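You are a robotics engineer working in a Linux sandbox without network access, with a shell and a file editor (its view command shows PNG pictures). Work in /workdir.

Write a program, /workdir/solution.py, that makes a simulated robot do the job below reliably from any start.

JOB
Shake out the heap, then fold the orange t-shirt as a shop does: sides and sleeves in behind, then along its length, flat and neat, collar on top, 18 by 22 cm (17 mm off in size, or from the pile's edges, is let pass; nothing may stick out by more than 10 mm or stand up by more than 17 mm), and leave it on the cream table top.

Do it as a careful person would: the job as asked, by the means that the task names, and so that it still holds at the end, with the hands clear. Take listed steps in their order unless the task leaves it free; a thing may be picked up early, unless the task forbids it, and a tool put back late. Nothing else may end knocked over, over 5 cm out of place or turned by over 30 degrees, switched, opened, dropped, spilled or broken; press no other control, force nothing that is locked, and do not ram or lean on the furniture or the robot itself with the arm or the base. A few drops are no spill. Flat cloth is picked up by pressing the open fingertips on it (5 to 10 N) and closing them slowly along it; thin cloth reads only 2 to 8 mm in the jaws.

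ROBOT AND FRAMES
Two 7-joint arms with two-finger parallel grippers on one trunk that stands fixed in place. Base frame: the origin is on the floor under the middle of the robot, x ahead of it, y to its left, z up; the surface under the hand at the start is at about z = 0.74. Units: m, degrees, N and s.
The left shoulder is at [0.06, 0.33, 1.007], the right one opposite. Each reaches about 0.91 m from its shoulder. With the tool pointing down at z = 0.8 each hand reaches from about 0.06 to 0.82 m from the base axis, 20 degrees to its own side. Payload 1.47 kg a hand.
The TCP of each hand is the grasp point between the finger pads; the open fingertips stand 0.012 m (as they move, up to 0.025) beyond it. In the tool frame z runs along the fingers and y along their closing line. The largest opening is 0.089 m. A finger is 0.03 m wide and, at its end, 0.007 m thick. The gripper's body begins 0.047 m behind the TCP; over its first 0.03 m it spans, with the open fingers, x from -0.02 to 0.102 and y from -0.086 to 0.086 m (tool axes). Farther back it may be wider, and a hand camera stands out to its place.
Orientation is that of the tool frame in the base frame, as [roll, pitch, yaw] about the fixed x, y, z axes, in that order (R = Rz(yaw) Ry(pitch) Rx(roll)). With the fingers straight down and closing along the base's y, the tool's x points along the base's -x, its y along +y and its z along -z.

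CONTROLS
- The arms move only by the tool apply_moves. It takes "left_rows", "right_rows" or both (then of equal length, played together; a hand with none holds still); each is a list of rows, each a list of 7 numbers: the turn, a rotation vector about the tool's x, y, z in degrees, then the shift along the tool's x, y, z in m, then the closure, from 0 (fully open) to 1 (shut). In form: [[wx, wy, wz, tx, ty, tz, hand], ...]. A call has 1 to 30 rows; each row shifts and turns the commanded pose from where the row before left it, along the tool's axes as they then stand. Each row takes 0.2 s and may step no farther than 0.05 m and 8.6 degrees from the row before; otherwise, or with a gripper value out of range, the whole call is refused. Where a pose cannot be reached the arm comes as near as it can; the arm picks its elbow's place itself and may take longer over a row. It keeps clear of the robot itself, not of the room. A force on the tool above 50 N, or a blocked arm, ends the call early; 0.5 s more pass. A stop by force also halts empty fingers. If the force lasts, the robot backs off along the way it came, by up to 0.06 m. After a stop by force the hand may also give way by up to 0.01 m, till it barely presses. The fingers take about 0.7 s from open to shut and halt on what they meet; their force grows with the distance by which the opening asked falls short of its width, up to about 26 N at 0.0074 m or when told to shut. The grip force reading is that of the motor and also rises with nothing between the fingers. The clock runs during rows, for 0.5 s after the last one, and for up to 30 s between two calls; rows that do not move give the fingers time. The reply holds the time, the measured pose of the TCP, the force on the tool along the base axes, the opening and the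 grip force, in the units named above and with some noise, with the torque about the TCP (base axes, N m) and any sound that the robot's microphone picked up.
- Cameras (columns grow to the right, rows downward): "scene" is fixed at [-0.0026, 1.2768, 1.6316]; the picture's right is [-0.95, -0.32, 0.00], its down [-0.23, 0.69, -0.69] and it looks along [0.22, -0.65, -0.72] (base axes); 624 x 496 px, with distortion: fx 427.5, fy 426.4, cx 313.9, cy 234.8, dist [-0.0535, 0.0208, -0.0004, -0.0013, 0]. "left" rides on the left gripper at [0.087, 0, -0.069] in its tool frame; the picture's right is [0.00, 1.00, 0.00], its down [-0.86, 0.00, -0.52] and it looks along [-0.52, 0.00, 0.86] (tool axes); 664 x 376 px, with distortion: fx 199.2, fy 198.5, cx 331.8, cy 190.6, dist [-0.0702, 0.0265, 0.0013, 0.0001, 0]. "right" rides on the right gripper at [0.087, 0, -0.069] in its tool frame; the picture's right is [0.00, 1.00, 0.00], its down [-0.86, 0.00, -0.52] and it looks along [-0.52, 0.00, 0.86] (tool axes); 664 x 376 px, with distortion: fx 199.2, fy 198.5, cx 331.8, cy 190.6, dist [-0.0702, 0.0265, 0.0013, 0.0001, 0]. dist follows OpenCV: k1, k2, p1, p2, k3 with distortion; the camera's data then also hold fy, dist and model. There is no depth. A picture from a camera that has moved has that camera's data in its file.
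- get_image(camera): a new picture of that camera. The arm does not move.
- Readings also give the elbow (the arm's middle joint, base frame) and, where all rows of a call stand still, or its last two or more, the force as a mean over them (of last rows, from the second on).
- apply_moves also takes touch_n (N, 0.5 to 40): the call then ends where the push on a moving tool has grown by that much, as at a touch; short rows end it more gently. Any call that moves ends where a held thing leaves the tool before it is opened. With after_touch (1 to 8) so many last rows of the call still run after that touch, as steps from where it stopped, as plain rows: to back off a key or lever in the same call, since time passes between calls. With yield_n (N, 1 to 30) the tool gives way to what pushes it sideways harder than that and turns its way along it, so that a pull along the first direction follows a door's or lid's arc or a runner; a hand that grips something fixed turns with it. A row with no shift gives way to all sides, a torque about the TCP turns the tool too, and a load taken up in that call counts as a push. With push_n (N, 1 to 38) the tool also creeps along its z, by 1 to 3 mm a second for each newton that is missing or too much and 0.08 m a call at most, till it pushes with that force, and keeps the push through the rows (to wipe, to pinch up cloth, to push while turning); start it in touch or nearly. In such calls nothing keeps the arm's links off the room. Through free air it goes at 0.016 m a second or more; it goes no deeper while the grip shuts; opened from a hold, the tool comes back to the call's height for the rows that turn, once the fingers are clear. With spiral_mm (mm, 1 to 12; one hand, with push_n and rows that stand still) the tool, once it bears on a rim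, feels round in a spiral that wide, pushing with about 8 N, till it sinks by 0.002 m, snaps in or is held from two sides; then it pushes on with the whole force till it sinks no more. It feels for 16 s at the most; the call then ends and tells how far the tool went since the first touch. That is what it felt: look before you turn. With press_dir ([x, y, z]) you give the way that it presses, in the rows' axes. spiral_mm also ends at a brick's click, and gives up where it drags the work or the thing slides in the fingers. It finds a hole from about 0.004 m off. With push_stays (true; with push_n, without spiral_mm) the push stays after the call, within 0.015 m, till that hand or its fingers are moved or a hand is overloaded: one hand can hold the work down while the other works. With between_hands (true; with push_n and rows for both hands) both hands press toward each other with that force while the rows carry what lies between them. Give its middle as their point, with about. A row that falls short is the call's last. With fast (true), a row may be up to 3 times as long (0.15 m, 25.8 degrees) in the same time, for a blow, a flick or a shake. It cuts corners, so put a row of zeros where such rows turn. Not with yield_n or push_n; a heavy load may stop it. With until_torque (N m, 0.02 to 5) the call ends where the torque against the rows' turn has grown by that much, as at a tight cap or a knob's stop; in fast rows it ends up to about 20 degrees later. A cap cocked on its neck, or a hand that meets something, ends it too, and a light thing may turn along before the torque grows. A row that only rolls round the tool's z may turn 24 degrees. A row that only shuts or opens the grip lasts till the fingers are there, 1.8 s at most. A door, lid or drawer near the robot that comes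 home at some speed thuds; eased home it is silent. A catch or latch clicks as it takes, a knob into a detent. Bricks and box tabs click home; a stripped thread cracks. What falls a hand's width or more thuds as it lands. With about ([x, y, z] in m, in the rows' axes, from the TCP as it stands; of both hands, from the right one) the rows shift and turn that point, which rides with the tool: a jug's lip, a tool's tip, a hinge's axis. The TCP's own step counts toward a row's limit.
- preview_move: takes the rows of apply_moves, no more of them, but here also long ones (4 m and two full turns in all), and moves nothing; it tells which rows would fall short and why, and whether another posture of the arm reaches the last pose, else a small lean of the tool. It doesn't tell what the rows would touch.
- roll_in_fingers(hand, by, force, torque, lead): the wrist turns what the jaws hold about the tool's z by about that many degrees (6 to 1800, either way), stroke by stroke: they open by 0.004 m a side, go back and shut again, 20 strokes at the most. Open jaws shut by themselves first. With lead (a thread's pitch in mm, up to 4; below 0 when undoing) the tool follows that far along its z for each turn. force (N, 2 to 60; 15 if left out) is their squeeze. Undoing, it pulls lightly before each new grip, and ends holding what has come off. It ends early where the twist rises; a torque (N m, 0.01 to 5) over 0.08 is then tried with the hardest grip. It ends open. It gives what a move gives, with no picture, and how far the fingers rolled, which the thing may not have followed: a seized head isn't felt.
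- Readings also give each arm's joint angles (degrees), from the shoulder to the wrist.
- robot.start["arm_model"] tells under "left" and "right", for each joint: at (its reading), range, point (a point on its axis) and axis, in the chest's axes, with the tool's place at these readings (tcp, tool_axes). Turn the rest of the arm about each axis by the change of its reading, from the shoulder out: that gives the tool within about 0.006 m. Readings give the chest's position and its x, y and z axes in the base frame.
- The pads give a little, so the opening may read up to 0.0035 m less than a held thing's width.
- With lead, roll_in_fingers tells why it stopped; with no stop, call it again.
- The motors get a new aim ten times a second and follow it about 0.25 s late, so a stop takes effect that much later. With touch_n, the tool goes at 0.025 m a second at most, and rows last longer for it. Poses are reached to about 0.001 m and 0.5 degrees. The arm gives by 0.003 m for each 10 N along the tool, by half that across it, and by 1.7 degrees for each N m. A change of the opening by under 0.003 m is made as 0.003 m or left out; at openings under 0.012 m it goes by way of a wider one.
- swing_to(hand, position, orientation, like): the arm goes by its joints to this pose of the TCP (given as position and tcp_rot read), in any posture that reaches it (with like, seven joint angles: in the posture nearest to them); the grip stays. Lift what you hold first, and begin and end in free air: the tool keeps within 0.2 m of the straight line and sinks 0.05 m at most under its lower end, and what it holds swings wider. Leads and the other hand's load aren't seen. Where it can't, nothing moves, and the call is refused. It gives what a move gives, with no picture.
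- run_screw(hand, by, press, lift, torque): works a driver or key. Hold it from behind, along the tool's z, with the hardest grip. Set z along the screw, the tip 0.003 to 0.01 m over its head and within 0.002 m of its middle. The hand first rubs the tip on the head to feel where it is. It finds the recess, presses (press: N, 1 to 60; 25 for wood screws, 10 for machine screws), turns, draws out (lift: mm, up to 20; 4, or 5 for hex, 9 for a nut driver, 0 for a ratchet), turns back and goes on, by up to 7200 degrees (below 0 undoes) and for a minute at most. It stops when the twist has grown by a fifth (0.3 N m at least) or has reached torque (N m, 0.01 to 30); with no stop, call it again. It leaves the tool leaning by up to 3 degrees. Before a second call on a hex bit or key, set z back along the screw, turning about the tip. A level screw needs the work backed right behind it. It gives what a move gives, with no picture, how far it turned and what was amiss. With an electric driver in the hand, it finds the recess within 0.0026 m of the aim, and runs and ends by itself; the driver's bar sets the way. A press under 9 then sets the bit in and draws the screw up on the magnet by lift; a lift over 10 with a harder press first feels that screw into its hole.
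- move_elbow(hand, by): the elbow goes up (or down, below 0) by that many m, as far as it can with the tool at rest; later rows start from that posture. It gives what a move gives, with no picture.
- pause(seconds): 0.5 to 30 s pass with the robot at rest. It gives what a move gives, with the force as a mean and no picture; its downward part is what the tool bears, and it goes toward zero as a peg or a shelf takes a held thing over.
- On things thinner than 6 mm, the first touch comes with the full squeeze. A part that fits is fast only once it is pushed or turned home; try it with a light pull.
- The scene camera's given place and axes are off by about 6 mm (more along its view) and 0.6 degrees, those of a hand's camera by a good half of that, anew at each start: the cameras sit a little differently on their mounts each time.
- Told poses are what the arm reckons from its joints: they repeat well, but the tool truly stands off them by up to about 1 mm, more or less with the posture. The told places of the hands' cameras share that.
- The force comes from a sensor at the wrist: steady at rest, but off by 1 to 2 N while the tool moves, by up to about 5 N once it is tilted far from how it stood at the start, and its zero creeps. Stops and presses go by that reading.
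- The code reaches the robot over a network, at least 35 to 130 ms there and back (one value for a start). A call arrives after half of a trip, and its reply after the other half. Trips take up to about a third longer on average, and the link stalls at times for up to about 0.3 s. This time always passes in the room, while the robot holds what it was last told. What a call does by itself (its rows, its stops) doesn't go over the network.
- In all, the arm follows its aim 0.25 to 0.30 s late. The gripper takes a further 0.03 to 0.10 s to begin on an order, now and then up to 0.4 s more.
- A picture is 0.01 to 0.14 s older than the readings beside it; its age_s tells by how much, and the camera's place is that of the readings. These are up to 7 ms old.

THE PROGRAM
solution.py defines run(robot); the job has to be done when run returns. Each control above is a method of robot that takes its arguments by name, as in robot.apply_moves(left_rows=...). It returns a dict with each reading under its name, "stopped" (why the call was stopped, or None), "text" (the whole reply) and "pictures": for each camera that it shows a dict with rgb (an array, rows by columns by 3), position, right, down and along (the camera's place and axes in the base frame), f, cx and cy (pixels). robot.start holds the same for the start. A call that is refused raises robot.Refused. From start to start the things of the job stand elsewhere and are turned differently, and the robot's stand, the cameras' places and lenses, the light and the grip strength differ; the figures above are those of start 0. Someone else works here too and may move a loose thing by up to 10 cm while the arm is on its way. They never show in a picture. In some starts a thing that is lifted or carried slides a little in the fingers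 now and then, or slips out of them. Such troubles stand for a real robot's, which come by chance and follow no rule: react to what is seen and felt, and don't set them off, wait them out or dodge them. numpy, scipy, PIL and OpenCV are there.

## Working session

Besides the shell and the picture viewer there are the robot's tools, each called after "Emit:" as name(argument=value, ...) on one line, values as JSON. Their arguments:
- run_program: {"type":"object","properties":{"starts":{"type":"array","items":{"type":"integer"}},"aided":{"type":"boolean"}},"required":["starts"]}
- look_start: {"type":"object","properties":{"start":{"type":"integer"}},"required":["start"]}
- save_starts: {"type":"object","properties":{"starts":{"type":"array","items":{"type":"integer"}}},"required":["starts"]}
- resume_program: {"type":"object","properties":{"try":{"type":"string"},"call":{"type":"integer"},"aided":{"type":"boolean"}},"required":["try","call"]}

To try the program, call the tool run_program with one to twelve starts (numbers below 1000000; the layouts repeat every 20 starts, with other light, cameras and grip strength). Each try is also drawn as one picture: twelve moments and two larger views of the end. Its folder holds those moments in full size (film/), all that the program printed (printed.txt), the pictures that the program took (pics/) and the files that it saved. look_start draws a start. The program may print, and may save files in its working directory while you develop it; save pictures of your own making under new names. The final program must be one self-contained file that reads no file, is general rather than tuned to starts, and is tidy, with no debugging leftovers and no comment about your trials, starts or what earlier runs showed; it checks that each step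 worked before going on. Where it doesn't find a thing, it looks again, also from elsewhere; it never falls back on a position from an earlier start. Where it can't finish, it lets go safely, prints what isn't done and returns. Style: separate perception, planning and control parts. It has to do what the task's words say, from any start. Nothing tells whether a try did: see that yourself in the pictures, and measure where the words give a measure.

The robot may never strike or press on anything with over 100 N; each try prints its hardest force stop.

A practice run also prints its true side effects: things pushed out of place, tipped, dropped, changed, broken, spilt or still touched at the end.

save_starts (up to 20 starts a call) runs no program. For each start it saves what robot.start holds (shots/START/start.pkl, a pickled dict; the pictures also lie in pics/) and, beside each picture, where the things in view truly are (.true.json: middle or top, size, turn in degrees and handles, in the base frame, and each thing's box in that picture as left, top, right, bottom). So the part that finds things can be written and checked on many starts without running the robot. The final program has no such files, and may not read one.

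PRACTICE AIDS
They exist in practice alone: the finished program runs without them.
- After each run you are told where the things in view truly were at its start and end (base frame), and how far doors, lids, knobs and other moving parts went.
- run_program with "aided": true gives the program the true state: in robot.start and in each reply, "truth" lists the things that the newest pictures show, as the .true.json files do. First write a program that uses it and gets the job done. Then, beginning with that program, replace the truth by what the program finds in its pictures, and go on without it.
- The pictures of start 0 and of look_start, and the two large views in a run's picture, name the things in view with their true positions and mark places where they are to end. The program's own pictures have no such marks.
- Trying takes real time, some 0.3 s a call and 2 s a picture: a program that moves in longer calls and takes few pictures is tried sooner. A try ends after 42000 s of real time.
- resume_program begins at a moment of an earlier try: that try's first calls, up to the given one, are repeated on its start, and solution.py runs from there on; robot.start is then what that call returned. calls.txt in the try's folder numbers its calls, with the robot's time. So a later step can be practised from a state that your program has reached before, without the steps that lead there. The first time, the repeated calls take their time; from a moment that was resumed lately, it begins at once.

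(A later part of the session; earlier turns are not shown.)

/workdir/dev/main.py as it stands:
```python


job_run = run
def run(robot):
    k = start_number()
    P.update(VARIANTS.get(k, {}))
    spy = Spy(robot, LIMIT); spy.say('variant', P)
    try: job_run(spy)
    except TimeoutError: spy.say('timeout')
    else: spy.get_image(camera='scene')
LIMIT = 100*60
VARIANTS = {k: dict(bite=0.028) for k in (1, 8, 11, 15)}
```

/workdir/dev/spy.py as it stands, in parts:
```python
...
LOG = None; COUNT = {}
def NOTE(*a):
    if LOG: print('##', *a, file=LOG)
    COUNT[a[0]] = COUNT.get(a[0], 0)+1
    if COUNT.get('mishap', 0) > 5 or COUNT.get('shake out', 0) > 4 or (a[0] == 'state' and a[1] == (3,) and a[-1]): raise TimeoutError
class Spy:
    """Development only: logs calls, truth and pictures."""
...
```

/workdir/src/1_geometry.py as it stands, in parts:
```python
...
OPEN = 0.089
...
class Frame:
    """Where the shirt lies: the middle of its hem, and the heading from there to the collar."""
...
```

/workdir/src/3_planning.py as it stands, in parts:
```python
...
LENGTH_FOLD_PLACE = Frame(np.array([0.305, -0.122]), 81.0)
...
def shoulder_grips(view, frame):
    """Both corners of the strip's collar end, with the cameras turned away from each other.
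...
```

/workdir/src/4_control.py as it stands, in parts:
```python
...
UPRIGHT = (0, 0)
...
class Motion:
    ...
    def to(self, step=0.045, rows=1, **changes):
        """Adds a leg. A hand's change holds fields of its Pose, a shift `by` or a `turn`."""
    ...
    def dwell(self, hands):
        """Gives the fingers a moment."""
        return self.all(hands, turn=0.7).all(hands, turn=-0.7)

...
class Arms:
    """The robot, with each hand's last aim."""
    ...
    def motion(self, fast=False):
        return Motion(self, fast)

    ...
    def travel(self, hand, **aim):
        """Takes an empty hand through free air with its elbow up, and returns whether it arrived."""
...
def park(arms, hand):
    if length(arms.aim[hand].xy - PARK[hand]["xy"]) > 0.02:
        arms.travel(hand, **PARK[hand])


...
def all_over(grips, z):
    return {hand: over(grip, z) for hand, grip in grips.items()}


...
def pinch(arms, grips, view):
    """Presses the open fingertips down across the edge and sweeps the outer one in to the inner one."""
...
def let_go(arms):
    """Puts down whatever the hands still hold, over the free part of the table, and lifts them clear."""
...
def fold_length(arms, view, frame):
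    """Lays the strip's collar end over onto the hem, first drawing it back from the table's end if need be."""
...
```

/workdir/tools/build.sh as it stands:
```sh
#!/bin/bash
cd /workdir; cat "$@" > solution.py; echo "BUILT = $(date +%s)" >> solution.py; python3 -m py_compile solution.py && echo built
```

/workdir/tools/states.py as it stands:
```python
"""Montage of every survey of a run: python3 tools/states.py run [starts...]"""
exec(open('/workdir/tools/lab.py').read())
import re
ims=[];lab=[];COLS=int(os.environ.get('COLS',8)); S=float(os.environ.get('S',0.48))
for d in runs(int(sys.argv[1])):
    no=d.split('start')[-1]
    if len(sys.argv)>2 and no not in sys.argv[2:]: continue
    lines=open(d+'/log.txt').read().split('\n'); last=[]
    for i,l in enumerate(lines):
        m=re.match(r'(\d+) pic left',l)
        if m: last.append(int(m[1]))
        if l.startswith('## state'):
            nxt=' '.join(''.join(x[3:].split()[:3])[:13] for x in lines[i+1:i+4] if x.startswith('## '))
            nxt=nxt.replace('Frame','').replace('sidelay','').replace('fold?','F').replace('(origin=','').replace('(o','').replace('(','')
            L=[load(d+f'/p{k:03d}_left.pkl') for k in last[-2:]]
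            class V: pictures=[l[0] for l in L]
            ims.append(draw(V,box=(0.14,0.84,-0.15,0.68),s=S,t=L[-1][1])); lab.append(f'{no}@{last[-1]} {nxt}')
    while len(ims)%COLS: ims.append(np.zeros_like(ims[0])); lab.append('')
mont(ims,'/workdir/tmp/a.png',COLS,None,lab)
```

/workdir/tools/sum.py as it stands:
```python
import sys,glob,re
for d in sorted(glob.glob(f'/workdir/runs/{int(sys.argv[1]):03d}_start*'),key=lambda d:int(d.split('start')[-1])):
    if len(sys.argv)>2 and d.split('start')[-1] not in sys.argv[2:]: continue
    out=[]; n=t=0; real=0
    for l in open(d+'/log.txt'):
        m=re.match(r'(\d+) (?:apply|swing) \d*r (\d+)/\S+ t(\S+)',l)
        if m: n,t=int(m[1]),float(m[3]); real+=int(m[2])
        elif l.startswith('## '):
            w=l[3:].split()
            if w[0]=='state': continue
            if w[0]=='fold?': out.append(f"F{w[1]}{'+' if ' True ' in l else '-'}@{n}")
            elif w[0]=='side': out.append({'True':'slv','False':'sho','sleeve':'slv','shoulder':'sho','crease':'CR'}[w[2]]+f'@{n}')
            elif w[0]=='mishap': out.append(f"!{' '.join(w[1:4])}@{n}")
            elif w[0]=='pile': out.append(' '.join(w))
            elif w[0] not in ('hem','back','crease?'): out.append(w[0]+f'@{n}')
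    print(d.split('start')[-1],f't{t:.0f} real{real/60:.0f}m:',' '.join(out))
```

```bash
cd /workdir; cat > dev/exp11.py <<'E'

class FV:
    confirmed = True
    def edge(s, near, *a): return np.asarray(near)
    corner = edge
def tub_clearance(*a): return 1
def follow_hem(a, b, c, expected): return expected
Arms.holds = lambda s, hand: True
def run(robot):
    spy = Spy(robot, 900); arms = Arms(spy)
    global room_wanted
    for back, frame in ((0.1, Frame(np.array([0.297, -0.122]), 82.0)), (0.0, LENGTH_FOLD_PLACE)):
        room_wanted = lambda *a: back
        park(arms, 'right'); arms.travel('left', xy=(0.339, 0.068), z=0.32, facing=90, lean=UPRIGHT, width=OPEN)
        try: fold_length(arms, FV(), frame)
        except Mishap as m: NOTE('mishap', m); let_go(arms)
    park(arms, 'right'); arms.travel('left', xy=(0.322, 0.011), z=0.21, facing=-90, lean=UPRIGHT, width=OPEN)
E
tools/build.sh src/[1-5]_*.py dev/spy.py dev/exp11.py
```

```text
built
```

Emit:
run_program(starts=[0], aided=true)

```text
start 0: the program ran to its end; ended at 62 s after 35 calls; force stops 1, the hardest at 50 N; side effects: none; picture: runs/030_start0/film.png
truly, at the start (base frame, m): cream table top top [0.597, 0.428, 0.74], turned 90.0 degrees; orange t-shirt middle [0.59, 0.447, 0.772], its own corners (two of the hem, then the upper outer ends) [[0.511, 0.443, 0.741], [0.583, 0.451, 0.741], [0.639, 0.349, 0.741], [0.535, 0.524, 0.741]], the middle of its top edge [0.674, 0.425, 0.745], 20% lying open; shallow tiffin tin middle [0.487, -0.272, 0.763], turned 90.0 degrees; shallow tiffin tin middle [0.632, -0.272, 0.763], turned 90.0 degrees
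truly, at the end (base frame, m): orange t-shirt middle [0.59, 0.447, 0.772], its own corners (two of the hem, then the upper outer ends) [[0.511, 0.443, 0.741], [0.583, 0.451, 0.741], [0.639, 0.349, 0.741], [0.535, 0.524, 0.741]], the middle of its top edge [0.674, 0.425, 0.745], 20% lying open; shallow tiffin tin middle [0.487, -0.272, 0.763], turned 90.0 degrees; shallow tiffin tin middle [0.487, -0.412, 0.763], turned 90.0 degrees
```

```bash
cd /workdir; grep -v " pic " runs/030_start0/log.txt | cut -c1-330
```

```text
1 apply 8r 6/2.3 t2.3 r[0.299,-0.251,1.064] F0.0 w88.9 q[4,-46,9,138,7,88,-20] e[-0.12,-0.33,1.25] 
2 apply 5r 5/2.4 t4.7 l[0.339,0.069,1.084] F0.1 w88.9 q[-8,-26,40,116,16,84,118] e[-0.03,0.28,1.29] 
3 swing 0r 6/2.6 t7.3 l[0.339,0.068,1.085] F0.3 w88.9 q[40,-19,2,116,1,82,133] e[0.02,0.36,1.3] 
4 apply 1r 3/0.8 t8.1 l[0.339,0.067,1.084] F0.3 w88.9 q[40,-18,2,116,1,82,132] e[0.03,0.36,1.3] 
## back 0.1
5 apply 13r 8/3.3 t11.4 l[0.284,0.295,0.884] F0.3 w49.8 q[67,-77,-53,164,-52,87,-111] e[-0.01,0.6,1.1] 
6 apply 1r 3/1.0 t12.4 l[0.283,0.296,0.945] F0.3 w49.8 q[70,-77,-44,157,-42,94,-111] e[0.0,0.6,1.11] 
7 swing 0r 4/1.6 t14.0 l[0.282,0.295,0.944] F0.3 w49.8 q[31,-55,-19,161,-16,74,-141] e[-0.11,0.46,1.21] 
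8 apply 1r 2/0.9 t14.9 l[0.282,0.295,0.885] F0.2 w49.8 q[30,-51,-23,168,-20,62,-141] e[-0.1,0.45,1.23] 
9 apply 5r 5/2.0 t16.9 r[0.421,0.273,0.883] F-0.8 w49.8 q[44,56,33,52,-28,75,78] e[0.23,-0.12,1.13] 
12 apply 3r 5/2.7 t19.6 l[0.282,0.296,0.767] F0.2 w49.8 q[30,-23,-31,177,-28,25,-140] e[0.01,0.39,1.3] r[0.424,0.275,0.769] F0.0 w49.8 q[45,65,29,55,-29,65,79] e[0.24,-0.11,1.09] 
13 apply 8r 7/2.2 t21.8 l[0.289,0.271,0.764] F7.4 w0.0 q[36,-18,-29,175,-24,23,-136] e[0.04,0.38,1.3] r[0.42,0.252,0.765] F5.8 w0.0 q[41,60,30,66,-29,59,80] e[0.25,-0.13,1.12] 
14 apply 16r 13/4.7 t26.5 l[0.27,0.139,0.915] F0.1 w0.0 q[56,-36,-14,157,-9,58,-147] e[-0.0,0.45,1.27] r[0.4,0.118,0.912] F0.0 w0.0 q[21,25,38,99,-18,62,73] e[0.2,-0.24,1.25] 
17 apply 6r 9/3.2 t29.7 l[0.254,0.038,0.782] F0.2 w0.0 q[67,0,-11,153,0,27,-154] e[0.09,0.29,1.3] r[0.387,0.022,0.782] F-0.1 w0.0 q[12,24,35,125,-22,37,71] e[0.21,-0.27,1.26] 
18 apply 20r 15/5.5 t35.2 l[0.251,0.026,0.86] F0.2 w83.6 q[66,-12,-9,148,-2,43,-150] e[0.06,0.34,1.3] r[0.385,0.012,0.86] F0.0 w83.6 q[5,11,42,126,-10,46,62] e[0.15,-0.29,1.29] 
19 apply 3r 4/1.3 t36.5 r[0.302,-0.25,1.065] F0.1 w86.6 q[7,-45,7,138,5,87,-19] e[-0.11,-0.34,1.25] 
20 apply 15r 9/3.6 t40.1 l[0.338,0.068,1.085] F0.0 w86.6 q[18,-20,20,117,7,82,126] e[0.0,0.33,1.3] 
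## back 0.0
21 apply 13r 8/3.3 t43.4 l[0.298,0.297,0.885] F0.0 w49.8 q[54,-59,-45,164,-41,71,-125] e[-0.05,0.54,1.19] 
22 apply 1r 3/0.8 t44.2 l[0.298,0.296,0.946] F0.5 w49.8 q[56,-63,-38,157,-34,81,-125] e[-0.05,0.55,1.18] 
23 swing 0r 3/1.3 t45.5 l[0.298,0.295,0.944] F0.2 w49.8 q[32,-51,-21,159,-17,72,-142] e[-0.1,0.45,1.23] 
24 apply 1r 2/0.9 t46.4 l[0.297,0.296,0.885] F-0.1 w49.8 q[32,-47,-24,166,-20,60,-142] e[-0.08,0.44,1.24] 
25 apply 5r 5/1.9 t48.3 r[0.436,0.27,0.882] F-0.3 w50.5 q[43,56,31,52,-27,73,77] e[0.24,-0.13,1.13] 
28 apply 3r 4/2.3 t50.6 l[0.298,0.295,0.767] F0.0 w49.8 q[33,-19,-34,174,-26,24,-142] e[0.03,0.38,1.3] r[0.438,0.271,0.767] F-0.4 w50.5 q[45,66,28,52,-28,66,78] e[0.25,-0.11,1.08] 
29 apply 8r 4/1.4 t52.0 l[0.299,0.293,0.765] F2.1 w30.0 q[34,-18,-33,174,-26,23,-141] e[0.04,0.38,1.3] r[0.438,0.269,0.766] F1.1 w24.3 q[44,65,28,54,-28,64,78] e[0.25,-0.11,1.09] stopped in row 4 (left hand): the force on the tool passed its limit at 50 N (the readings stops so far: 1, the hardest at 50 N
## mishap stopped in row 4 (left hand): the force on the tool passed its limit at 50 N (the readings are from after the stop); the commanded pose is now the measured one
30 apply 4r 6/2.2 t54.2 r[0.436,0.27,0.913] F0.5 w49.8 q[43,52,29,55,-24,72,76] e[0.23,-0.13,1.15]  stops so far: 1, the hardest at 50 N
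31 apply 4r 4/1.5 t55.7 l[0.298,0.296,0.914] F0.2 w50.5 q[32,-50,-23,163,-19,66,-142] e[-0.09,0.45,1.23]  stops so far: 1, the hardest at 50 N
32 apply 5r 6/2.6 t58.3 r[0.299,-0.249,1.065] F0.2 w88.9 q[8,-46,7,138,5,87,-17] e[-0.11,-0.35,1.25]  stops so far: 1, the hardest at 50 N
33 apply 1r 2/0.8 t59.1 l[0.299,0.295,0.945] F0.0 w50.5 q[33,-52,-21,158,-18,72,-142] e[-0.1,0.46,1.23]  stops so far: 1, the hardest at 50 N
34 swing 0r 2/0.9 t60.0 l[0.298,0.295,0.944] F0.1 w50.5 q[32,-51,-20,159,-17,72,-143] e[-0.1,0.45,1.23]  stops so far: 1, the hardest at 50 N
35 apply 4r 6/2.2 t62.2 l[0.323,0.012,0.974] F0.1 w88.9 q[32,-12,17,128,4,64,-43] e[0.04,0.32,1.3]  stops so far: 1, the hardest at 50 N
```

```bash
cd /workdir; grep -h "passed its limit" runs/0[12]*/log.txt runs/03*/log.txt | grep -v "^##" | cut -c1-330 | head -20; grep -n "passed its limit" -r runs/030_start0/ | cut -c1-700 | head; ls runs/030_start0
```

```text
12 apply 4r 6/2.5 t22.8 l[0.237, -0.037, 0.882] F[2.7, 0.0, 1.3] w40.0 r[0.37, -0.107, 0.884] F[2.1, -1.2, 3.6] w39.6 stopped in row 4 (left hand): the force on the tool passed its limit a stops so far: 2, the hardest at 55 N
80 apply 3r 4/1.7 t157.9 l[0.699, 0.328, 0.789] F[0.0, 0.0, -0.1] w50.6 stopped in row 3 (left hand): the force on the tool passed its limit at 102 N (the reading stops so far: 1, the hardest at 102 N
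89 apply 3r 17/1.8 t171.0 l[0.7, 0.333, 0.777] F[0.1, 0.1, 0.0] w50.6 stopped in row 3 (left hand): the force on the tool passed its limit at 190 N (the reading stops so far: 2, the hardest at 190 N
203 apply 8r 23/0.6 t387.8 r[0.48,0.281,0.782] F2.1 w50.1 q[42,68,26,47,-16,60,72] e[0.26,-0.12,1.07] stopped in row 1 (left hand): the force on the tool passed its limit at 96 N (the readings stops so far: 1, the hardest at 96 N
29 apply 8r 4/1.4 t52.0 l[0.299,0.293,0.765] F2.1 w30.0 q[34,-18,-33,174,-26,23,-141] e[0.04,0.38,1.3] r[0.438,0.269,0.766] F1.1 w24.3 q[44,65,28,54,-28,64,78] e[0.25,-0.11,1.09] stopped in row 4 (left hand): the force on the tool passed its limit at 50 N (the readings stops so far: 1, the hardest at 50 N
runs/030_start0/log.txt:31:29 apply 8r 4/1.4 t52.0 l[0.299,0.293,0.765] F2.1 w30.0 q[34,-18,-33,174,-26,23,-141] e[0.04,0.38,1.3] r[0.438,0.269,0.766] F1.1 w24.3 q[44,65,28,54,-28,64,78] e[0.25,-0.11,1.09] stopped in row 4 (left hand): the force on the tool passed its limit at 50 N (the readings stops so far: 1, the hardest at 50 N
runs/030_start0/log.txt:32:## mishap stopped in row 4 (left hand): the force on the tool passed its limit at 50 N (the readings are from after the stop); the commanded pose is now the measured one
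calls.txt
film
film.png
log.txt
p010_left.pkl
p011_right.pkl
p015_left.pkl
p016_right.pkl
p026_left.pkl
p027_right.pkl
pics
printed.txt
solution.py
```

```bash
cd /workdir; cat > dev/exp11.py <<'E'

class FV:
    confirmed = True
    def edge(s, near, *a): return np.asarray(near)
    corner = edge
def tub_clearance(*a): return 1
Arms.holds = lambda s, hand: True
def run(robot):
    spy = Spy(robot, 900); arms = Arms(spy)
    grips = shoulder_grips(FV(), LENGTH_FOLD_PLACE)
    park(arms, 'right')
    for name, g in [('left', dict(left=grips['left']))]*3+[('both', grips)]*3:
        NOTE(name)
        try: pinch(arms, g, FV())
        except Mishap as m: print(arms.reading['text'], file=LOG)
        let_go(arms)
    for hand, aim in all_over(grips, 0.122).items(): arms.travel(hand, **aim)
    arms.motion().to(**all_over(grips, 0.008)).run()
    NOTE('air'); arms.motion().to(rows=4, **{hand: dict(xy=grip.point, z=0.006, width=0) for hand, grip in grips.items()}).dwell(grips).run()
E
tools/build.sh src/[1-5]_*.py dev/spy.py dev/exp11.py
```

```text
built
```

Emit:
run_program(starts=[0], aided=true)

```text
start 0: the program ran to its end; ended at 90 s after 65 calls; force stops 5, the hardest at 74 N; side effects: none; picture: runs/031_start0/film.png
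truly, at the start (base frame, m): cream table top top [0.597, 0.428, 0.74], turned 90.0 degrees; orange t-shirt middle [0.59, 0.447, 0.772], its own corners (two of the hem, then the upper outer ends) [[0.511, 0.443, 0.741], [0.583, 0.451, 0.741], [0.639, 0.349, 0.741], [0.535, 0.524, 0.741]], the middle of its top edge [0.674, 0.425, 0.745], 20% lying open; shallow tiffin tin middle [0.487, -0.272, 0.763], turned 90.0 degrees; shallow tiffin tin middle [0.632, -0.272, 0.763], turned 90.0 degrees
truly, at the end (base frame, m): orange t-shirt middle [0.59, 0.447, 0.772], its own corners (two of the hem, then the upper outer ends) [[0.511, 0.443, 0.741], [0.583, 0.451, 0.741], [0.639, 0.349, 0.741], [0.535, 0.524, 0.741]], the middle of its top edge [0.674, 0.425, 0.745], 20% lying open; laundry tub middle [0.815, 0.119, 0.775], turned -106.0 degrees
```

```bash
cd /workdir; grep -v " pic " runs/031_start0/log.txt | cut -c1-300 | grep -v "^[0-9]* \(swing\|apply [1-7]r\)"
```

```text
1 apply 8r 6/2.3 t2.3 r[0.299,-0.251,1.064] F0.0 w88.9 q[4,-46,9,138,7,88,-20] e[-0.12,-0.33,1.25] 
## left
2 apply 17r 9/4.0 t6.3 l[0.298,0.296,0.884] F0.1 w49.8 q[34,-48,-27,166,-23,60,-141] e[-0.08,0.45,1.24] 
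8 apply 8r 5/1.6 t12.4 l[0.301,0.285,0.765] F0.4 w0.0 q[35,-17,-32,173,-24,23,-141] e[0.04,0.38,1.3] stopped in row 6 (left hand): the force on the tool passed its limit at 57 N (the readings stops so far: 1, the hardest at 57 N
clock: 12.4
left_position: [0.3008, 0.2852, 0.7652]
left_tcp_rot: [179.9, -0.1, -166.9]
left_force: [-0.1, 0.1, 0.4]
left_moment: [-0.02, -0.03, 0.0]
left_width: 0.0
left_grip_force: 19.8
left_joint angles: [35.2, -17.0, -32.2, 173.3, -23.7, 23.1, -140.7]
left_elbow: [0.041, 0.378, 1.2999]
right_position: [0.2998, -0.2503, 1.0642]
right_tcp_rot: [-179.8, 0.1, 30.0]
right_force: [0.0, -0.2, -0.2]
right_moment: [0.02, -0.01, 0.0]
right_width: 0.0889
right_grip_force: 0.1
right_joint angles: [3.8, -45.6, 9.3, 137.7, 6.7, 87.6, -20.0]
right_elbow: [-0.1129, -0.3329, 1.2489]
left joints allow a turn about the tool's z of: [60.0, -350.0]
chest position: [-0.0002, -0.0, 1.0069]
chest axes: [[1.0, 0.0, 0.0], [0.0, 1.0, 0.0], [0.0, 0.0, 1.0]]
stops so far: 1, the hardest at 57 N
stopped in row 6 (left hand): the force on the tool passed its limit at 57 N (the readings are from after the stop); the commanded pose is now the measured one
9 apply 18r 11/4.2 t16.6 r[0.401,0.1,0.915] F0.3 w88.9 q[16,22,40,103,-16,61,33] e[0.19,-0.26,1.26]  stops so far: 1, the hardest at 57 N
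10 apply 8r 6/2.5 t19.1 l[0.3,0.286,0.915] F0.4 w49.8 q[34,-49,-22,162,-18,65,-140] e[-0.08,0.45,1.24]  stops so far: 1, the hardest at 57 N
## left
16 apply 8r 5/1.9 t25.2 l[0.302,0.275,0.764] F0.2 w0.0 q[36,-16,-30,173,-22,22,-139] e[0.05,0.37,1.3] stopped in row 7 (left hand): the force on the tool passed its limit at 50 N (the readings stops so far: 2, the hardest at 57 N
clock: 25.2
left_position: [0.3021, 0.2751, 0.7645]
left_tcp_rot: [179.5, 0.0, -166.8]
left_force: [0.1, 0.4, 0.2]
left_moment: [-0.08, 0.01, 0.02]
left_width: 0.0
left_grip_force: 21.0
left_joint angles: [36.1, -15.6, -29.6, 172.7, -21.8, 22.5, -139.1]
left_elbow: [0.0469, 0.3721, 1.301]
right_position: [0.4004, 0.0997, 0.9148]
right_tcp_rot: [179.9, -0.1, 30.0]
right_force: [0.0, -0.2, -0.2]
right_moment: [0.03, 0.01, -0.01]
right_width: 0.0889
right_grip_force: 0.0
right_joint angles: [16.3, 22.1, 40.5, 103.0, -16.4, 60.8, 32.8]
right_elbow: [0.192, -0.2558, 1.263]
left joints allow a turn about the tool's z of: [70.0, -350.0]
chest position: [-0.0002, -0.0, 1.0069]
chest axes: [[1.0, 0.0, 0.0], [0.0, 1.0, 0.0], [0.0, 0.0, 1.0]]
stops so far: 2, the hardest at 57 N
stopped in row 7 (left hand): the force on the tool passed its limit at 50 N (the readings are from after the stop); the commanded pose is now the measured one
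18 apply 8r 6/2.5 t28.6 l[0.302,0.275,0.914] F-0.2 w50.5 q[35,-47,-21,162,-17,64,-138] e[-0.08,0.45,1.24]  stops so far: 2, the hardest at 57 N
## left
25 apply 8r 6/2.3 t35.8 l[0.304,0.27,0.764] F4.4 w0.0 q[38,-15,-31,172,-21,22,-139] e[0.05,0.37,1.3]  stops so far: 2, the hardest at 57 N
27 apply 8r 6/2.5 t39.1 l[0.302,0.272,0.913] F0.5 w49.8 q[36,-47,-22,162,-18,64,-138] e[-0.07,0.45,1.24]  stops so far: 2, the hardest at 57 N
## both
36 apply 8r 5/1.9 t47.6 l[0.302,0.279,0.765] F0.1 w0.0 q[37,-16,-32,173,-23,23,-140] e[0.04,0.38,1.3] r[0.436,0.255,0.765] F0.9 w0.0 q[44,59,23,65,-23,57,77] e[0.24,-0.12,1.12] stopped in row 7 (left hand): the force on the tool passed its limit at 74 N (the readings stops so far: 3, the hardest at 
clock: 47.6
left_position: [0.3021, 0.2786, 0.765]
left_tcp_rot: [179.7, -0.1, -166.9]
left_force: [-0.1, 0.6, 0.1]
left_moment: [-0.09, -0.03, 0.01]
left_width: 0.0
left_grip_force: 20.7
left_joint angles: [36.6, -16.1, -31.5, 172.8, -22.7, 22.9, -139.6]
left_elbow: [0.045, 0.375, 1.301]
right_position: [0.4363, 0.2546, 0.7651]
right_tcp_rot: [-177.0, -1.5, -9.3]
right_force: [0.1, -1.0, 0.9]
right_moment: [0.05, 0.09, 0.01]
right_width: 0.0
right_grip_force: 20.9
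right_joint angles: [43.9, 59.2, 22.7, 64.6, -23.3, 57.0, 77.3]
right_elbow: [0.245, -0.124, 1.1151]
left joints allow a turn about the tool's z of: [70.0, -350.0]
right joints allow a turn about the tool's z of: [120.0, -260.0]
chest position: [-0.0001, -0.0, 1.0069]
chest axes: [[1.0, -0.0001, -0.0001], [0.0001, 1.0, 0.0], [0.0001, 0.0, 1.0]]
stops so far: 3, the hardest at 74 N
stopped in row 7 (left hand): the force on the tool passed its limit at 74 N (the readings are from after the stop); the commanded pose is now the measured one
37 apply 8r 9/3.0 t50.6 r[0.436,0.254,0.916] F0.3 w49.8 q[45,50,24,55,-19,74,74] e[0.23,-0.13,1.16]  stops so far: 3, the hardest at 74 N
38 apply 8r 6/2.4 t53.0 l[0.302,0.279,0.914] F0.0 w50.2 q[35,-48,-22,162,-18,65,-139] e[-0.08,0.45,1.24]  stops so far: 3, the hardest at 74 N
## both
46 apply 8r 5/1.7 t61.0 l[0.301,0.285,0.765] F0.0 w0.0 q[34,-17,-31,173,-23,23,-141] e[0.04,0.38,1.3] r[0.437,0.261,0.765] F-0.1 w0.0 q[47,62,20,57,-20,62,75] e[0.24,-0.11,1.1] stopped in row 6 (left hand): the force on the tool passed its limit at 50 N (the readings stops so far: 4, the hardest at 
clock: 61.0
left_position: [0.3011, 0.285, 0.765]
left_tcp_rot: [179.8, 0.0, -166.8]
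left_force: [-0.3, 0.1, 0.0]
left_moment: [-0.03, -0.04, 0.01]
left_width: 0.0
left_grip_force: 1.9
left_joint angles: [34.1, -16.6, -30.6, 173.3, -22.7, 22.7, -141.2]
left_elbow: [0.0421, 0.3751, 1.3008]
right_position: [0.4368, 0.2611, 0.765]
right_tcp_rot: [-178.7, -0.5, -8.9]
right_force: [0.1, -0.5, -0.1]
right_moment: [0.07, 0.01, 0.0]
right_width: 0.0
right_grip_force: 20.7
right_joint angles: [46.8, 62.5, 20.4, 57.2, -20.4, 61.9, 74.9]
right_elbow: [0.2399, -0.112, 1.099]
left joints allow a turn about the tool's z of: [60.0, -350.0]
right joints allow a turn about the tool's z of: [110.0, -260.0]
chest position: [-0.0001, -0.0, 1.0069]
chest axes: [[1.0, -0.0001, 0.0], [0.0001, 1.0, 0.0], [0.0, 0.0, 1.0]]
stops so far: 4, the hardest at 74 N
stopped in row 6 (left hand): the force on the tool passed its limit at 50 N (the readings are from after the stop); the commanded pose is now the measured one
47 apply 8r 10/3.6 t64.6 r[0.436,0.259,0.913] F0.0 w49.8 q[46,49,22,57,-17,72,74] e[0.22,-0.13,1.16]  stops so far: 4, the hardest at 74 N
48 apply 8r 6/2.4 t67.0 l[0.3,0.286,0.914] F0.3 w50.2 q[33,-48,-21,162,-18,65,-141] e[-0.09,0.45,1.24]  stops so far: 4, the hardest at 74 N
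## both
57 apply 8r 5/1.7 t75.8 l[0.301,0.283,0.766] F1.2 w0.0 q[36,-17,-32,173,-24,23,-140] e[0.04,0.38,1.3] r[0.436,0.26,0.765] F0.5 w0.0 q[48,61,18,59,-18,60,74] e[0.24,-0.11,1.1] stopped in row 6 (left hand): the force on the tool passed its limit at 52 N (the readings stops so far: 5, the hardest at 74
clock: 75.8
left_position: [0.3009, 0.283, 0.7655]
left_tcp_rot: [179.8, -0.1, -167.1]
left_force: [-0.9, -1.1, 1.2]
left_moment: [0.09, -0.05, 0.0]
left_width: 0.0
left_grip_force: 21.0
left_joint angles: [35.9, -17.1, -32.5, 173.3, -23.9, 23.2, -140.2]
left_elbow: [0.041, 0.3779, 1.2999]
right_position: [0.436, 0.2598, 0.7651]
right_tcp_rot: [-178.4, -0.6, -9.0]
right_force: [-0.7, 0.7, 0.5]
right_moment: [-0.03, -0.06, 0.0]
right_width: 0.0
right_grip_force: 21.2
right_joint angles: [47.6, 61.3, 18.3, 59.0, -18.4, 60.5, 74.4]
right_elbow: [0.237, -0.112, 1.1039]
left joints allow a turn about the tool's z of: [60.0, -350.0]
right joints allow a turn about the tool's z of: [110.0, -260.0]
chest position: [0.0002, -0.0004, 1.0069]
chest axes: [[1.0, -0.0001, -0.0005], [0.0001, 1.0, 0.0004], [0.0005, -0.0004, 1.0]]
stops so far: 5, the hardest at 74 N
stopped in row 6 (left hand): the force on the tool passed its limit at 52 N (the readings are from after the stop); the commanded pose is now the measured one
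58 apply 8r 9/3.4 t79.2 r[0.436,0.259,0.913] F-0.9 w49.8 q[48,52,19,52,-15,76,73] e[0.22,-0.12,1.15]  stops so far: 5, the hardest at 74 N
59 apply 8r 6/2.5 t81.7 l[0.3,0.284,0.914] F0.1 w49.8 q[35,-48,-22,162,-18,65,-140] e[-0.08,0.45,1.24]  stops so far: 5, the hardest at 74 N
## air
```

```bash
cd /workdir; tools/build.sh src/[1-5]_*.py dev/spy.py dev/main.py
```

```text
built
```

Emit:
run_program(starts=[0,1,2,3,4,5,7,8,10,11,14,15], aided=true)

```text
start 0: the program ran to its end; ended at 193 s after 106 calls; force stops 0; side effects: child tee is still touched; picture: runs/032_start0/film.png
truly, at the start (base frame, m): cream table top top [0.597, 0.428, 0.74], turned 90.0 degrees; orange t-shirt middle [0.59, 0.447, 0.772], its own corners (two of the hem, then the upper outer ends) [[0.511, 0.443, 0.741], [0.583, 0.451, 0.741], [0.639, 0.349, 0.741], [0.535, 0.524, 0.741]], the middle of its top edge [0.674, 0.425, 0.745], 20% lying open; shallow tiffin tin middle [0.487, -0.272, 0.763], turned 90.0 degrees; shallow tiffin tin middle [0.632, -0.272, 0.763], turned 90.0 degrees
truly, at the end (base frame, m): cream table top top [0.597, 0.428, 0.74], turned 90.0 degrees; orange t-shirt middle [0.4, 0.33, 0.747], its own corners (two of the hem, then the upper outer ends) [[0.464, 0.086, 0.742], [0.286, 0.134, 0.759], [0.458, 0.435, 0.75], [0.584, 0.361, 0.741]], the middle of its top edge [0.415, 0.533, 0.742], 65% lying open

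start 1: the program ran to its end; ended at 194 s after 115 calls; force stops 0; side effects: none; picture: runs/032_start1/film.png
truly, at the start (base frame, m): cream table top top [0.597, 0.328, 0.74], turned 90.0 degrees; orange t-shirt middle [0.59, 0.347, 0.772], its own corners (two of the hem, then the upper outer ends) [[0.511, 0.343, 0.741], [0.583, 0.351, 0.741], [0.639, 0.249, 0.741], [0.535, 0.424, 0.741]], the middle of its top edge [0.674, 0.325, 0.745], 20% lying open; shallow tiffin tin middle [0.487, -0.372, 0.763], turned 90.0 degrees
truly, at the end (base frame, m): cream table top top [0.597, 0.328, 0.74], turned 90.0 degrees; orange t-shirt middle [0.325, -0.002, 0.753], its own corners (two of the hem, then the upper outer ends) [[0.347, -0.107, 0.752], [0.276, -0.102, 0.76], [0.366, -0.021, 0.771], [0.317, -0.027, 0.745]], the middle of its top edge [0.311, -0.096, 0.753], 26% lying open; shallow tiffin tin middle [0.487, -0.372, 0.763], turned 90.0 degrees; shallow tiffin tin middle [0.632, -0.372, 0.763], turned 90.0 degrees; laundry tub middle [0.827, -0.045, 0.775], turned -97.0 degrees
Trying again: a hand fell short of its aim.

start 2: the program ran to its end; ended at 177 s after 95 calls; force stops 0; side effects: child tee is still touched; picture: runs/032_start2/film.png
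truly, at the start (base frame, m): cream table top top [0.597, 0.378, 0.74], turned 90.0 degrees; orange t-shirt middle [0.584, 0.379, 0.772], its own corners (two of the hem, then the upper outer ends) [[0.663, 0.384, 0.741], [0.591, 0.375, 0.741], [0.534, 0.477, 0.741], [0.639, 0.302, 0.741]], the middle of its top edge [0.5, 0.401, 0.745], 20% lying open; shallow tiffin tin middle [0.487, -0.322, 0.763], turned 90.0 degrees; shallow tiffin tin middle [0.632, -0.322, 0.763], turned 90.0 degrees; laundry tub middle [0.77, 0.052, 0.775], turned -69.0 degrees
truly, at the end (base frame, m): cream table top top [0.597, 0.378, 0.74], turned 90.0 degrees; orange t-shirt middle [0.562, 0.319, 1.042], its own corners (two of the hem, then the upper outer ends) [[0.554, 0.108, 1.191], [0.452, 0.118, 0.937], [0.453, 0.42, 0.856], [0.671, 0.418, 1.088]], the middle of its top edge [0.585, 0.512, 1.063], 41% lying open

start 3: the program ran to its end; ended at 190 s after 106 calls; force stops 0; side effects: child tee is still touched; picture: runs/032_start3/film.png
truly, at the start (base frame, m): cream table top top [0.597, 0.428, 0.74], turned 90.0 degrees; orange t-shirt middle [0.59, 0.447, 0.772], its own corners (two of the hem, then the upper outer ends) [[0.511, 0.443, 0.741], [0.583, 0.451, 0.741], [0.639, 0.349, 0.741], [0.535, 0.524, 0.741]], the middle of its top edge [0.674, 0.425, 0.745], 20% lying open; laundry tub middle [0.774, 0.056, 0.775], turned -95.0 degrees; shallow tiffin tin middle [0.487, -0.272, 0.763], turned 90.0 degrees; shallow tiffin tin middle [0.632, -0.272, 0.763], turned 90.0 degrees
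truly, at the end (base frame, m): cream table top top [0.597, 0.428, 0.74], turned 90.0 degrees; orange t-shirt middle [0.396, 0.327, 0.754], its own corners (two of the hem, then the upper outer ends) [[0.424, 0.094, 0.743], [0.293, 0.126, 0.755], [0.476, 0.432, 0.752], [0.463, 0.425, 0.833]], the middle of its top edge [0.429, 0.523, 0.743], 54% lying open; laundry tub middle [0.774, 0.056, 0.775], turned -95.0 degrees; shallow tiffin tin middle [0.487, -0.272, 0.763], turned 90.0 degrees; shallow tiffin tin middle [0.632, -0.272, 0.763], turned 90.0 degrees

start 4: the program ran to its end; ended at 202 s after 110 calls; force stops 0; side effects: child tee is still touched; picture: runs/032_start4/film.png
truly, at the start (base frame, m): cream table top top [0.597, 0.478, 0.74], turned 90.0 degrees; orange t-shirt middle [0.59, 0.497, 0.772], its own corners (two of the hem, then the upper outer ends) [[0.511, 0.493, 0.741], [0.583, 0.501, 0.741], [0.639, 0.399, 0.741], [0.535, 0.574, 0.741]], the middle of its top edge [0.674, 0.475, 0.745], 20% lying open; laundry tub middle [0.758, 0.093, 0.775], turned -62.0 degrees; shallow tiffin tin middle [0.487, -0.222, 0.763], turned 90.0 degrees
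truly, at the end (base frame, m): cream table top top [0.597, 0.478, 0.74], turned 90.0 degrees; orange t-shirt middle [0.389, 0.333, 0.748], its own corners (two of the hem, then the upper outer ends) [[0.397, 0.1, 0.75], [0.309, 0.121, 0.746], [0.475, 0.432, 0.755], [0.39, 0.422, 0.751]], the middle of its top edge [0.434, 0.528, 0.742], 52% lying open; shallow tiffin tin middle [0.487, -0.222, 0.763], turned 90.0 degrees; laundry tub middle [0.758, 0.093, 0.775], turned -62.0 degrees; shallow tiffin tin middle [0.632, -0.222, 0.763], turned 90.0 degrees

start 5: the program ran to its end; ended at 182 s after 97 calls; force stops 0; side effects: none; picture: runs/032_start5/film.png
truly, at the start (base frame, m): cream table top top [0.597, 0.528, 0.74], turned 90.0 degrees; orange t-shirt middle [0.584, 0.529, 0.772], its own corners (two of the hem, then the upper outer ends) [[0.663, 0.534, 0.741], [0.591, 0.525, 0.741], [0.534, 0.627, 0.741], [0.639, 0.452, 0.741]], the middle of its top edge [0.5, 0.551, 0.745], 20% lying open; shallow tiffin tin middle [0.487, -0.172, 0.763], turned 90.0 degrees
truly, at the end (base frame, m): cream table top top [0.597, 0.528, 0.74], turned 90.0 degrees; orange t-shirt middle [0.388, 0.335, 0.748], its own corners (two of the hem, then the upper outer ends) [[0.389, 0.109, 0.766], [0.312, 0.124, 0.748], [0.475, 0.433, 0.75], [0.38, 0.423, 0.755]], the middle of its top edge [0.436, 0.529, 0.742], 50% lying open; shallow tiffin tin middle [0.487, -0.172, 0.763], turned 90.0 degrees; shallow tiffin tin middle [0.632, -0.172, 0.763], turned 90.0 degrees

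start 7: the program ran to its end; ended at 193 s after 105 calls; force stops 0; side effects: child tee is still touched; picture: runs/032_start7/film.png
truly, at the start (base frame, m): cream table top top [0.597, 0.528, 0.74], turned 90.0 degrees; orange t-shirt middle [0.59, 0.547, 0.772], its own corners (two of the hem, then the upper outer ends) [[0.511, 0.543, 0.741], [0.583, 0.551, 0.741], [0.639, 0.449, 0.741], [0.535, 0.624, 0.741]], the middle of its top edge [0.674, 0.525, 0.745], 20% lying open; shallow tiffin tin middle [0.487, -0.172, 0.763], turned 90.0 degrees; shallow tiffin tin middle [0.632, -0.172, 0.763], turned 90.0 degrees; shallow tiffin tin middle [0.487, -0.312, 0.763], turned 90.0 degrees; deep tiffin tin middle [0.632, -0.312, 0.773], turned 90.0 degrees; laundry tub middle [0.806, 0.137, 0.775], turned -83.0 degrees
truly, at the end (base frame, m): cream table top top [0.597, 0.528, 0.74], turned 90.0 degrees; orange t-shirt middle [0.706, 0.26, 0.984], its own corners (two of the hem, then the upper outer ends) [[0.647, 0.037, 0.856], [0.664, 0.046, 1.066], [0.738, 0.385, 1.006], [0.774, 0.337, 0.766]], the middle of its top edge [0.752, 0.455, 0.995], 18% lying open; laundry tub middle [0.806, 0.137, 0.775], turned -83.0 degrees; shallow tiffin tin middle [0.632, -0.172, 0.763], turned 90.0 degrees

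start 8: the program ran to its end; ended at 196 s after 102 calls; force stops 0; side effects: child tee is still touched; picture: runs/032_start8/film.png
truly, at the start (base frame, m): cream table top top [0.597, 0.428, 0.74], turned 90.0 degrees; orange t-shirt middle [0.584, 0.429, 0.772], its own corners (two of the hem, then the upper outer ends) [[0.663, 0.433, 0.741], [0.591, 0.425, 0.741], [0.535, 0.527, 0.741], [0.639, 0.352, 0.741]], the middle of its top edge [0.5, 0.451, 0.745], 20% lying open; shallow tiffin tin middle [0.487, -0.272, 0.763], turned 90.0 degrees; shallow tiffin tin middle [0.632, -0.272, 0.763], turned 90.0 degrees
truly, at the end (base frame, m): cream table top top [0.597, 0.428, 0.74], turned 90.0 degrees; orange t-shirt middle [0.412, 0.381, 0.759], its own corners (two of the hem, then the upper outer ends) [[0.489, 0.461, 0.742], [0.417, 0.582, 0.741], [0.423, 0.288, 0.753], [0.422, 0.278, 0.741]], the middle of its top edge [0.352, 0.221, 0.742], 38% lying open

start 10: the program ran to its end; ended at 195 s after 104 calls; force stops 0; side effects: child tee is still touched; picture: runs/032_start10/film.png
truly, at the start (base frame, m): cream table top top [0.597, 0.428, 0.74], turned 90.0 degrees; orange t-shirt middle [0.584, 0.429, 0.772], its own corners (two of the hem, then the upper outer ends) [[0.663, 0.434, 0.741], [0.591, 0.425, 0.741], [0.534, 0.527, 0.741], [0.639, 0.352, 0.741]], the middle of its top edge [0.5, 0.451, 0.745], 20% lying open
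truly, at the end (base frame, m): cream table top top [0.597, 0.428, 0.74], turned 90.0 degrees; orange t-shirt middle [0.344, 0.105, 0.748], its own corners (two of the hem, then the upper outer ends) [[0.349, -0.121, 0.759], [0.271, -0.111, 0.748], [0.419, 0.217, 0.748], [0.321, 0.194, 0.753]], the middle of its top edge [0.379, 0.3, 0.742], 52% lying open; shallow tiffin tin middle [0.487, -0.272, 0.763], turned 90.0 degrees; shallow tiffin tin middle [0.632, -0.272, 0.763], turned 90.0 degrees; shallow tiffin tin middle [0.487, -0.412, 0.763], turned 90.0 degrees

start 11: the program ran to its end; ended at 195 s after 107 calls; force stops 0; side effects: child tee is still touched; picture: runs/032_start11/film.png
truly, at the start (base frame, m): cream table top top [0.597, 0.428, 0.74], turned 90.0 degrees; orange t-shirt middle [0.59, 0.447, 0.772], its own corners (two of the hem, then the upper outer ends) [[0.511, 0.443, 0.741], [0.583, 0.451, 0.741], [0.639, 0.349, 0.741], [0.535, 0.524, 0.741]], the middle of its top edge [0.674, 0.425, 0.745], 20% lying open; shallow tiffin tin middle [0.487, -0.272, 0.763], turned 90.0 degrees; laundry tub middle [0.777, 0.064, 0.775], turned -90.0 degrees; shallow tiffin tin middle [0.632, -0.272, 0.763], turned 90.0 degrees
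truly, at the end (base frame, m): cream table top top [0.597, 0.428, 0.74], turned 90.0 degrees; orange t-shirt middle [0.711, 0.259, 1.002], its own corners (two of the hem, then the upper outer ends) [[0.672, 0.036, 0.878], [0.675, 0.051, 1.058], [0.755, 0.36, 0.976], [0.795, 0.339, 0.805]], the middle of its top edge [0.749, 0.455, 1.032], 18% lying open; laundry tub middle [0.777, 0.064, 0.775], turned -90.0 degrees

start 14: the program ran to its end; ended at 158 s after 78 calls; force stops 0; side effects: none; picture: runs/032_start14/film.png
truly, at the start (base frame, m): cream table top top [0.597, 0.428, 0.74], turned 90.0 degrees; orange t-shirt middle [0.584, 0.429, 0.772], its own corners (two of the hem, then the upper outer ends) [[0.663, 0.434, 0.741], [0.591, 0.425, 0.741], [0.534, 0.527, 0.741], [0.639, 0.352, 0.741]], the middle of its top edge [0.5, 0.451, 0.745], 20% lying open; shallow tiffin tin middle [0.487, -0.272, 0.763], turned 90.0 degrees; shallow tiffin tin middle [0.632, -0.272, 0.763], turned 90.0 degrees; laundry tub middle [0.853, 0.056, 0.775], turned -79.0 degrees
truly, at the end (base frame, m): cream table top top [0.597, 0.428, 0.74], turned 90.0 degrees; orange t-shirt middle [0.344, 0.307, 0.745], its own corners (two of the hem, then the upper outer ends) [[0.255, 0.574, 0.743], [0.382, 0.363, 0.742], [0.258, 0.044, 0.743], [0.516, 0.424, 0.741]], the middle of its top edge [0.472, 0.179, 0.742], 73% lying open; shallow tiffin tin middle [0.487, -0.272, 0.763], turned 90.0 degrees; shallow tiffin tin middle [0.487, -0.412, 0.763], turned 90.0 degrees

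start 15: the program ran to its end; ended at 184 s after 101 calls; force stops 0; side effects: child tee is still touched; picture: runs/032_start15/film.png
truly, at the start (base frame, m): cream table top top [0.597, 0.428, 0.74], turned 90.0 degrees; orange t-shirt middle [0.59, 0.447, 0.772], its own corners (two of the hem, then the upper outer ends) [[0.511, 0.443, 0.741], [0.583, 0.451, 0.741], [0.639, 0.349, 0.741], [0.535, 0.524, 0.741]], the middle of its top edge [0.674, 0.425, 0.745], 20% lying open; laundry tub middle [0.786, 0.097, 0.775], turned -73.0 degrees; shallow tiffin tin middle [0.487, -0.272, 0.763], turned 90.0 degrees
truly, at the end (base frame, m): cream table top top [0.597, 0.428, 0.74], turned 90.0 degrees; orange t-shirt middle [0.39, 0.331, 0.747], its own corners (two of the hem, then the upper outer ends) [[0.373, 0.101, 0.753], [0.295, 0.121, 0.753], [0.477, 0.432, 0.748], [0.388, 0.443, 0.754]], the middle of its top edge [0.436, 0.523, 0.742], 53% lying open; shallow tiffin tin middle [0.487, -0.272, 0.763], turned 90.0 degrees; laundry tub middle [0.786, 0.097, 0.775], turned -73.0 degrees
```

```bash
cd /workdir; python3 tools/sum.py 32; COLS=10 S=0.42 python3 tools/states.py 32
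```

```text
0 t193 real99m: shake@5 diagonal@36 sho@64 CR@81 F1-@99 CR@99
1 t194 real101m: shake@7 sho@42 CR@59 F1+@77 F2+@91 F2+@100 !a hand fell@115
2 t177 real100m: shake@6 sho@39 CR@56 F1-@70 CR@70 F1-@84 sho@84
3 t190 real100m: shake@7 diagonal@36 sho@63 CR@80 F1+@98
4 t202 real100m: shake@5 diagonal@31 sho@61 CR@83 F1+@101
5 t182 real99m: shake@6 sho@36 CR@57 F1-@71 CR@71 F1+@85
7 t193 real102m: shake@5 diagonal@34 sho@62 CR@79 F1-@97 CR@97
8 t196 real100m: shake@7 sho@37 CR@54 F1-@70 CR@70 F1-@88 shake@88
10 t194 real100m: shake@5 sho@35 CR@54 F1-@70 CR@70 F1+@84 F2+@100
11 t195 real100m: shake@8 diagonal@34 sho@64 CR@81 F1-@99 CR@99
14 t158 real99m: shake@5 sho@40 shake@57
15 t184 real100m: shake@5 diagonal@32 sho@57 CR@74 F1+@92
```

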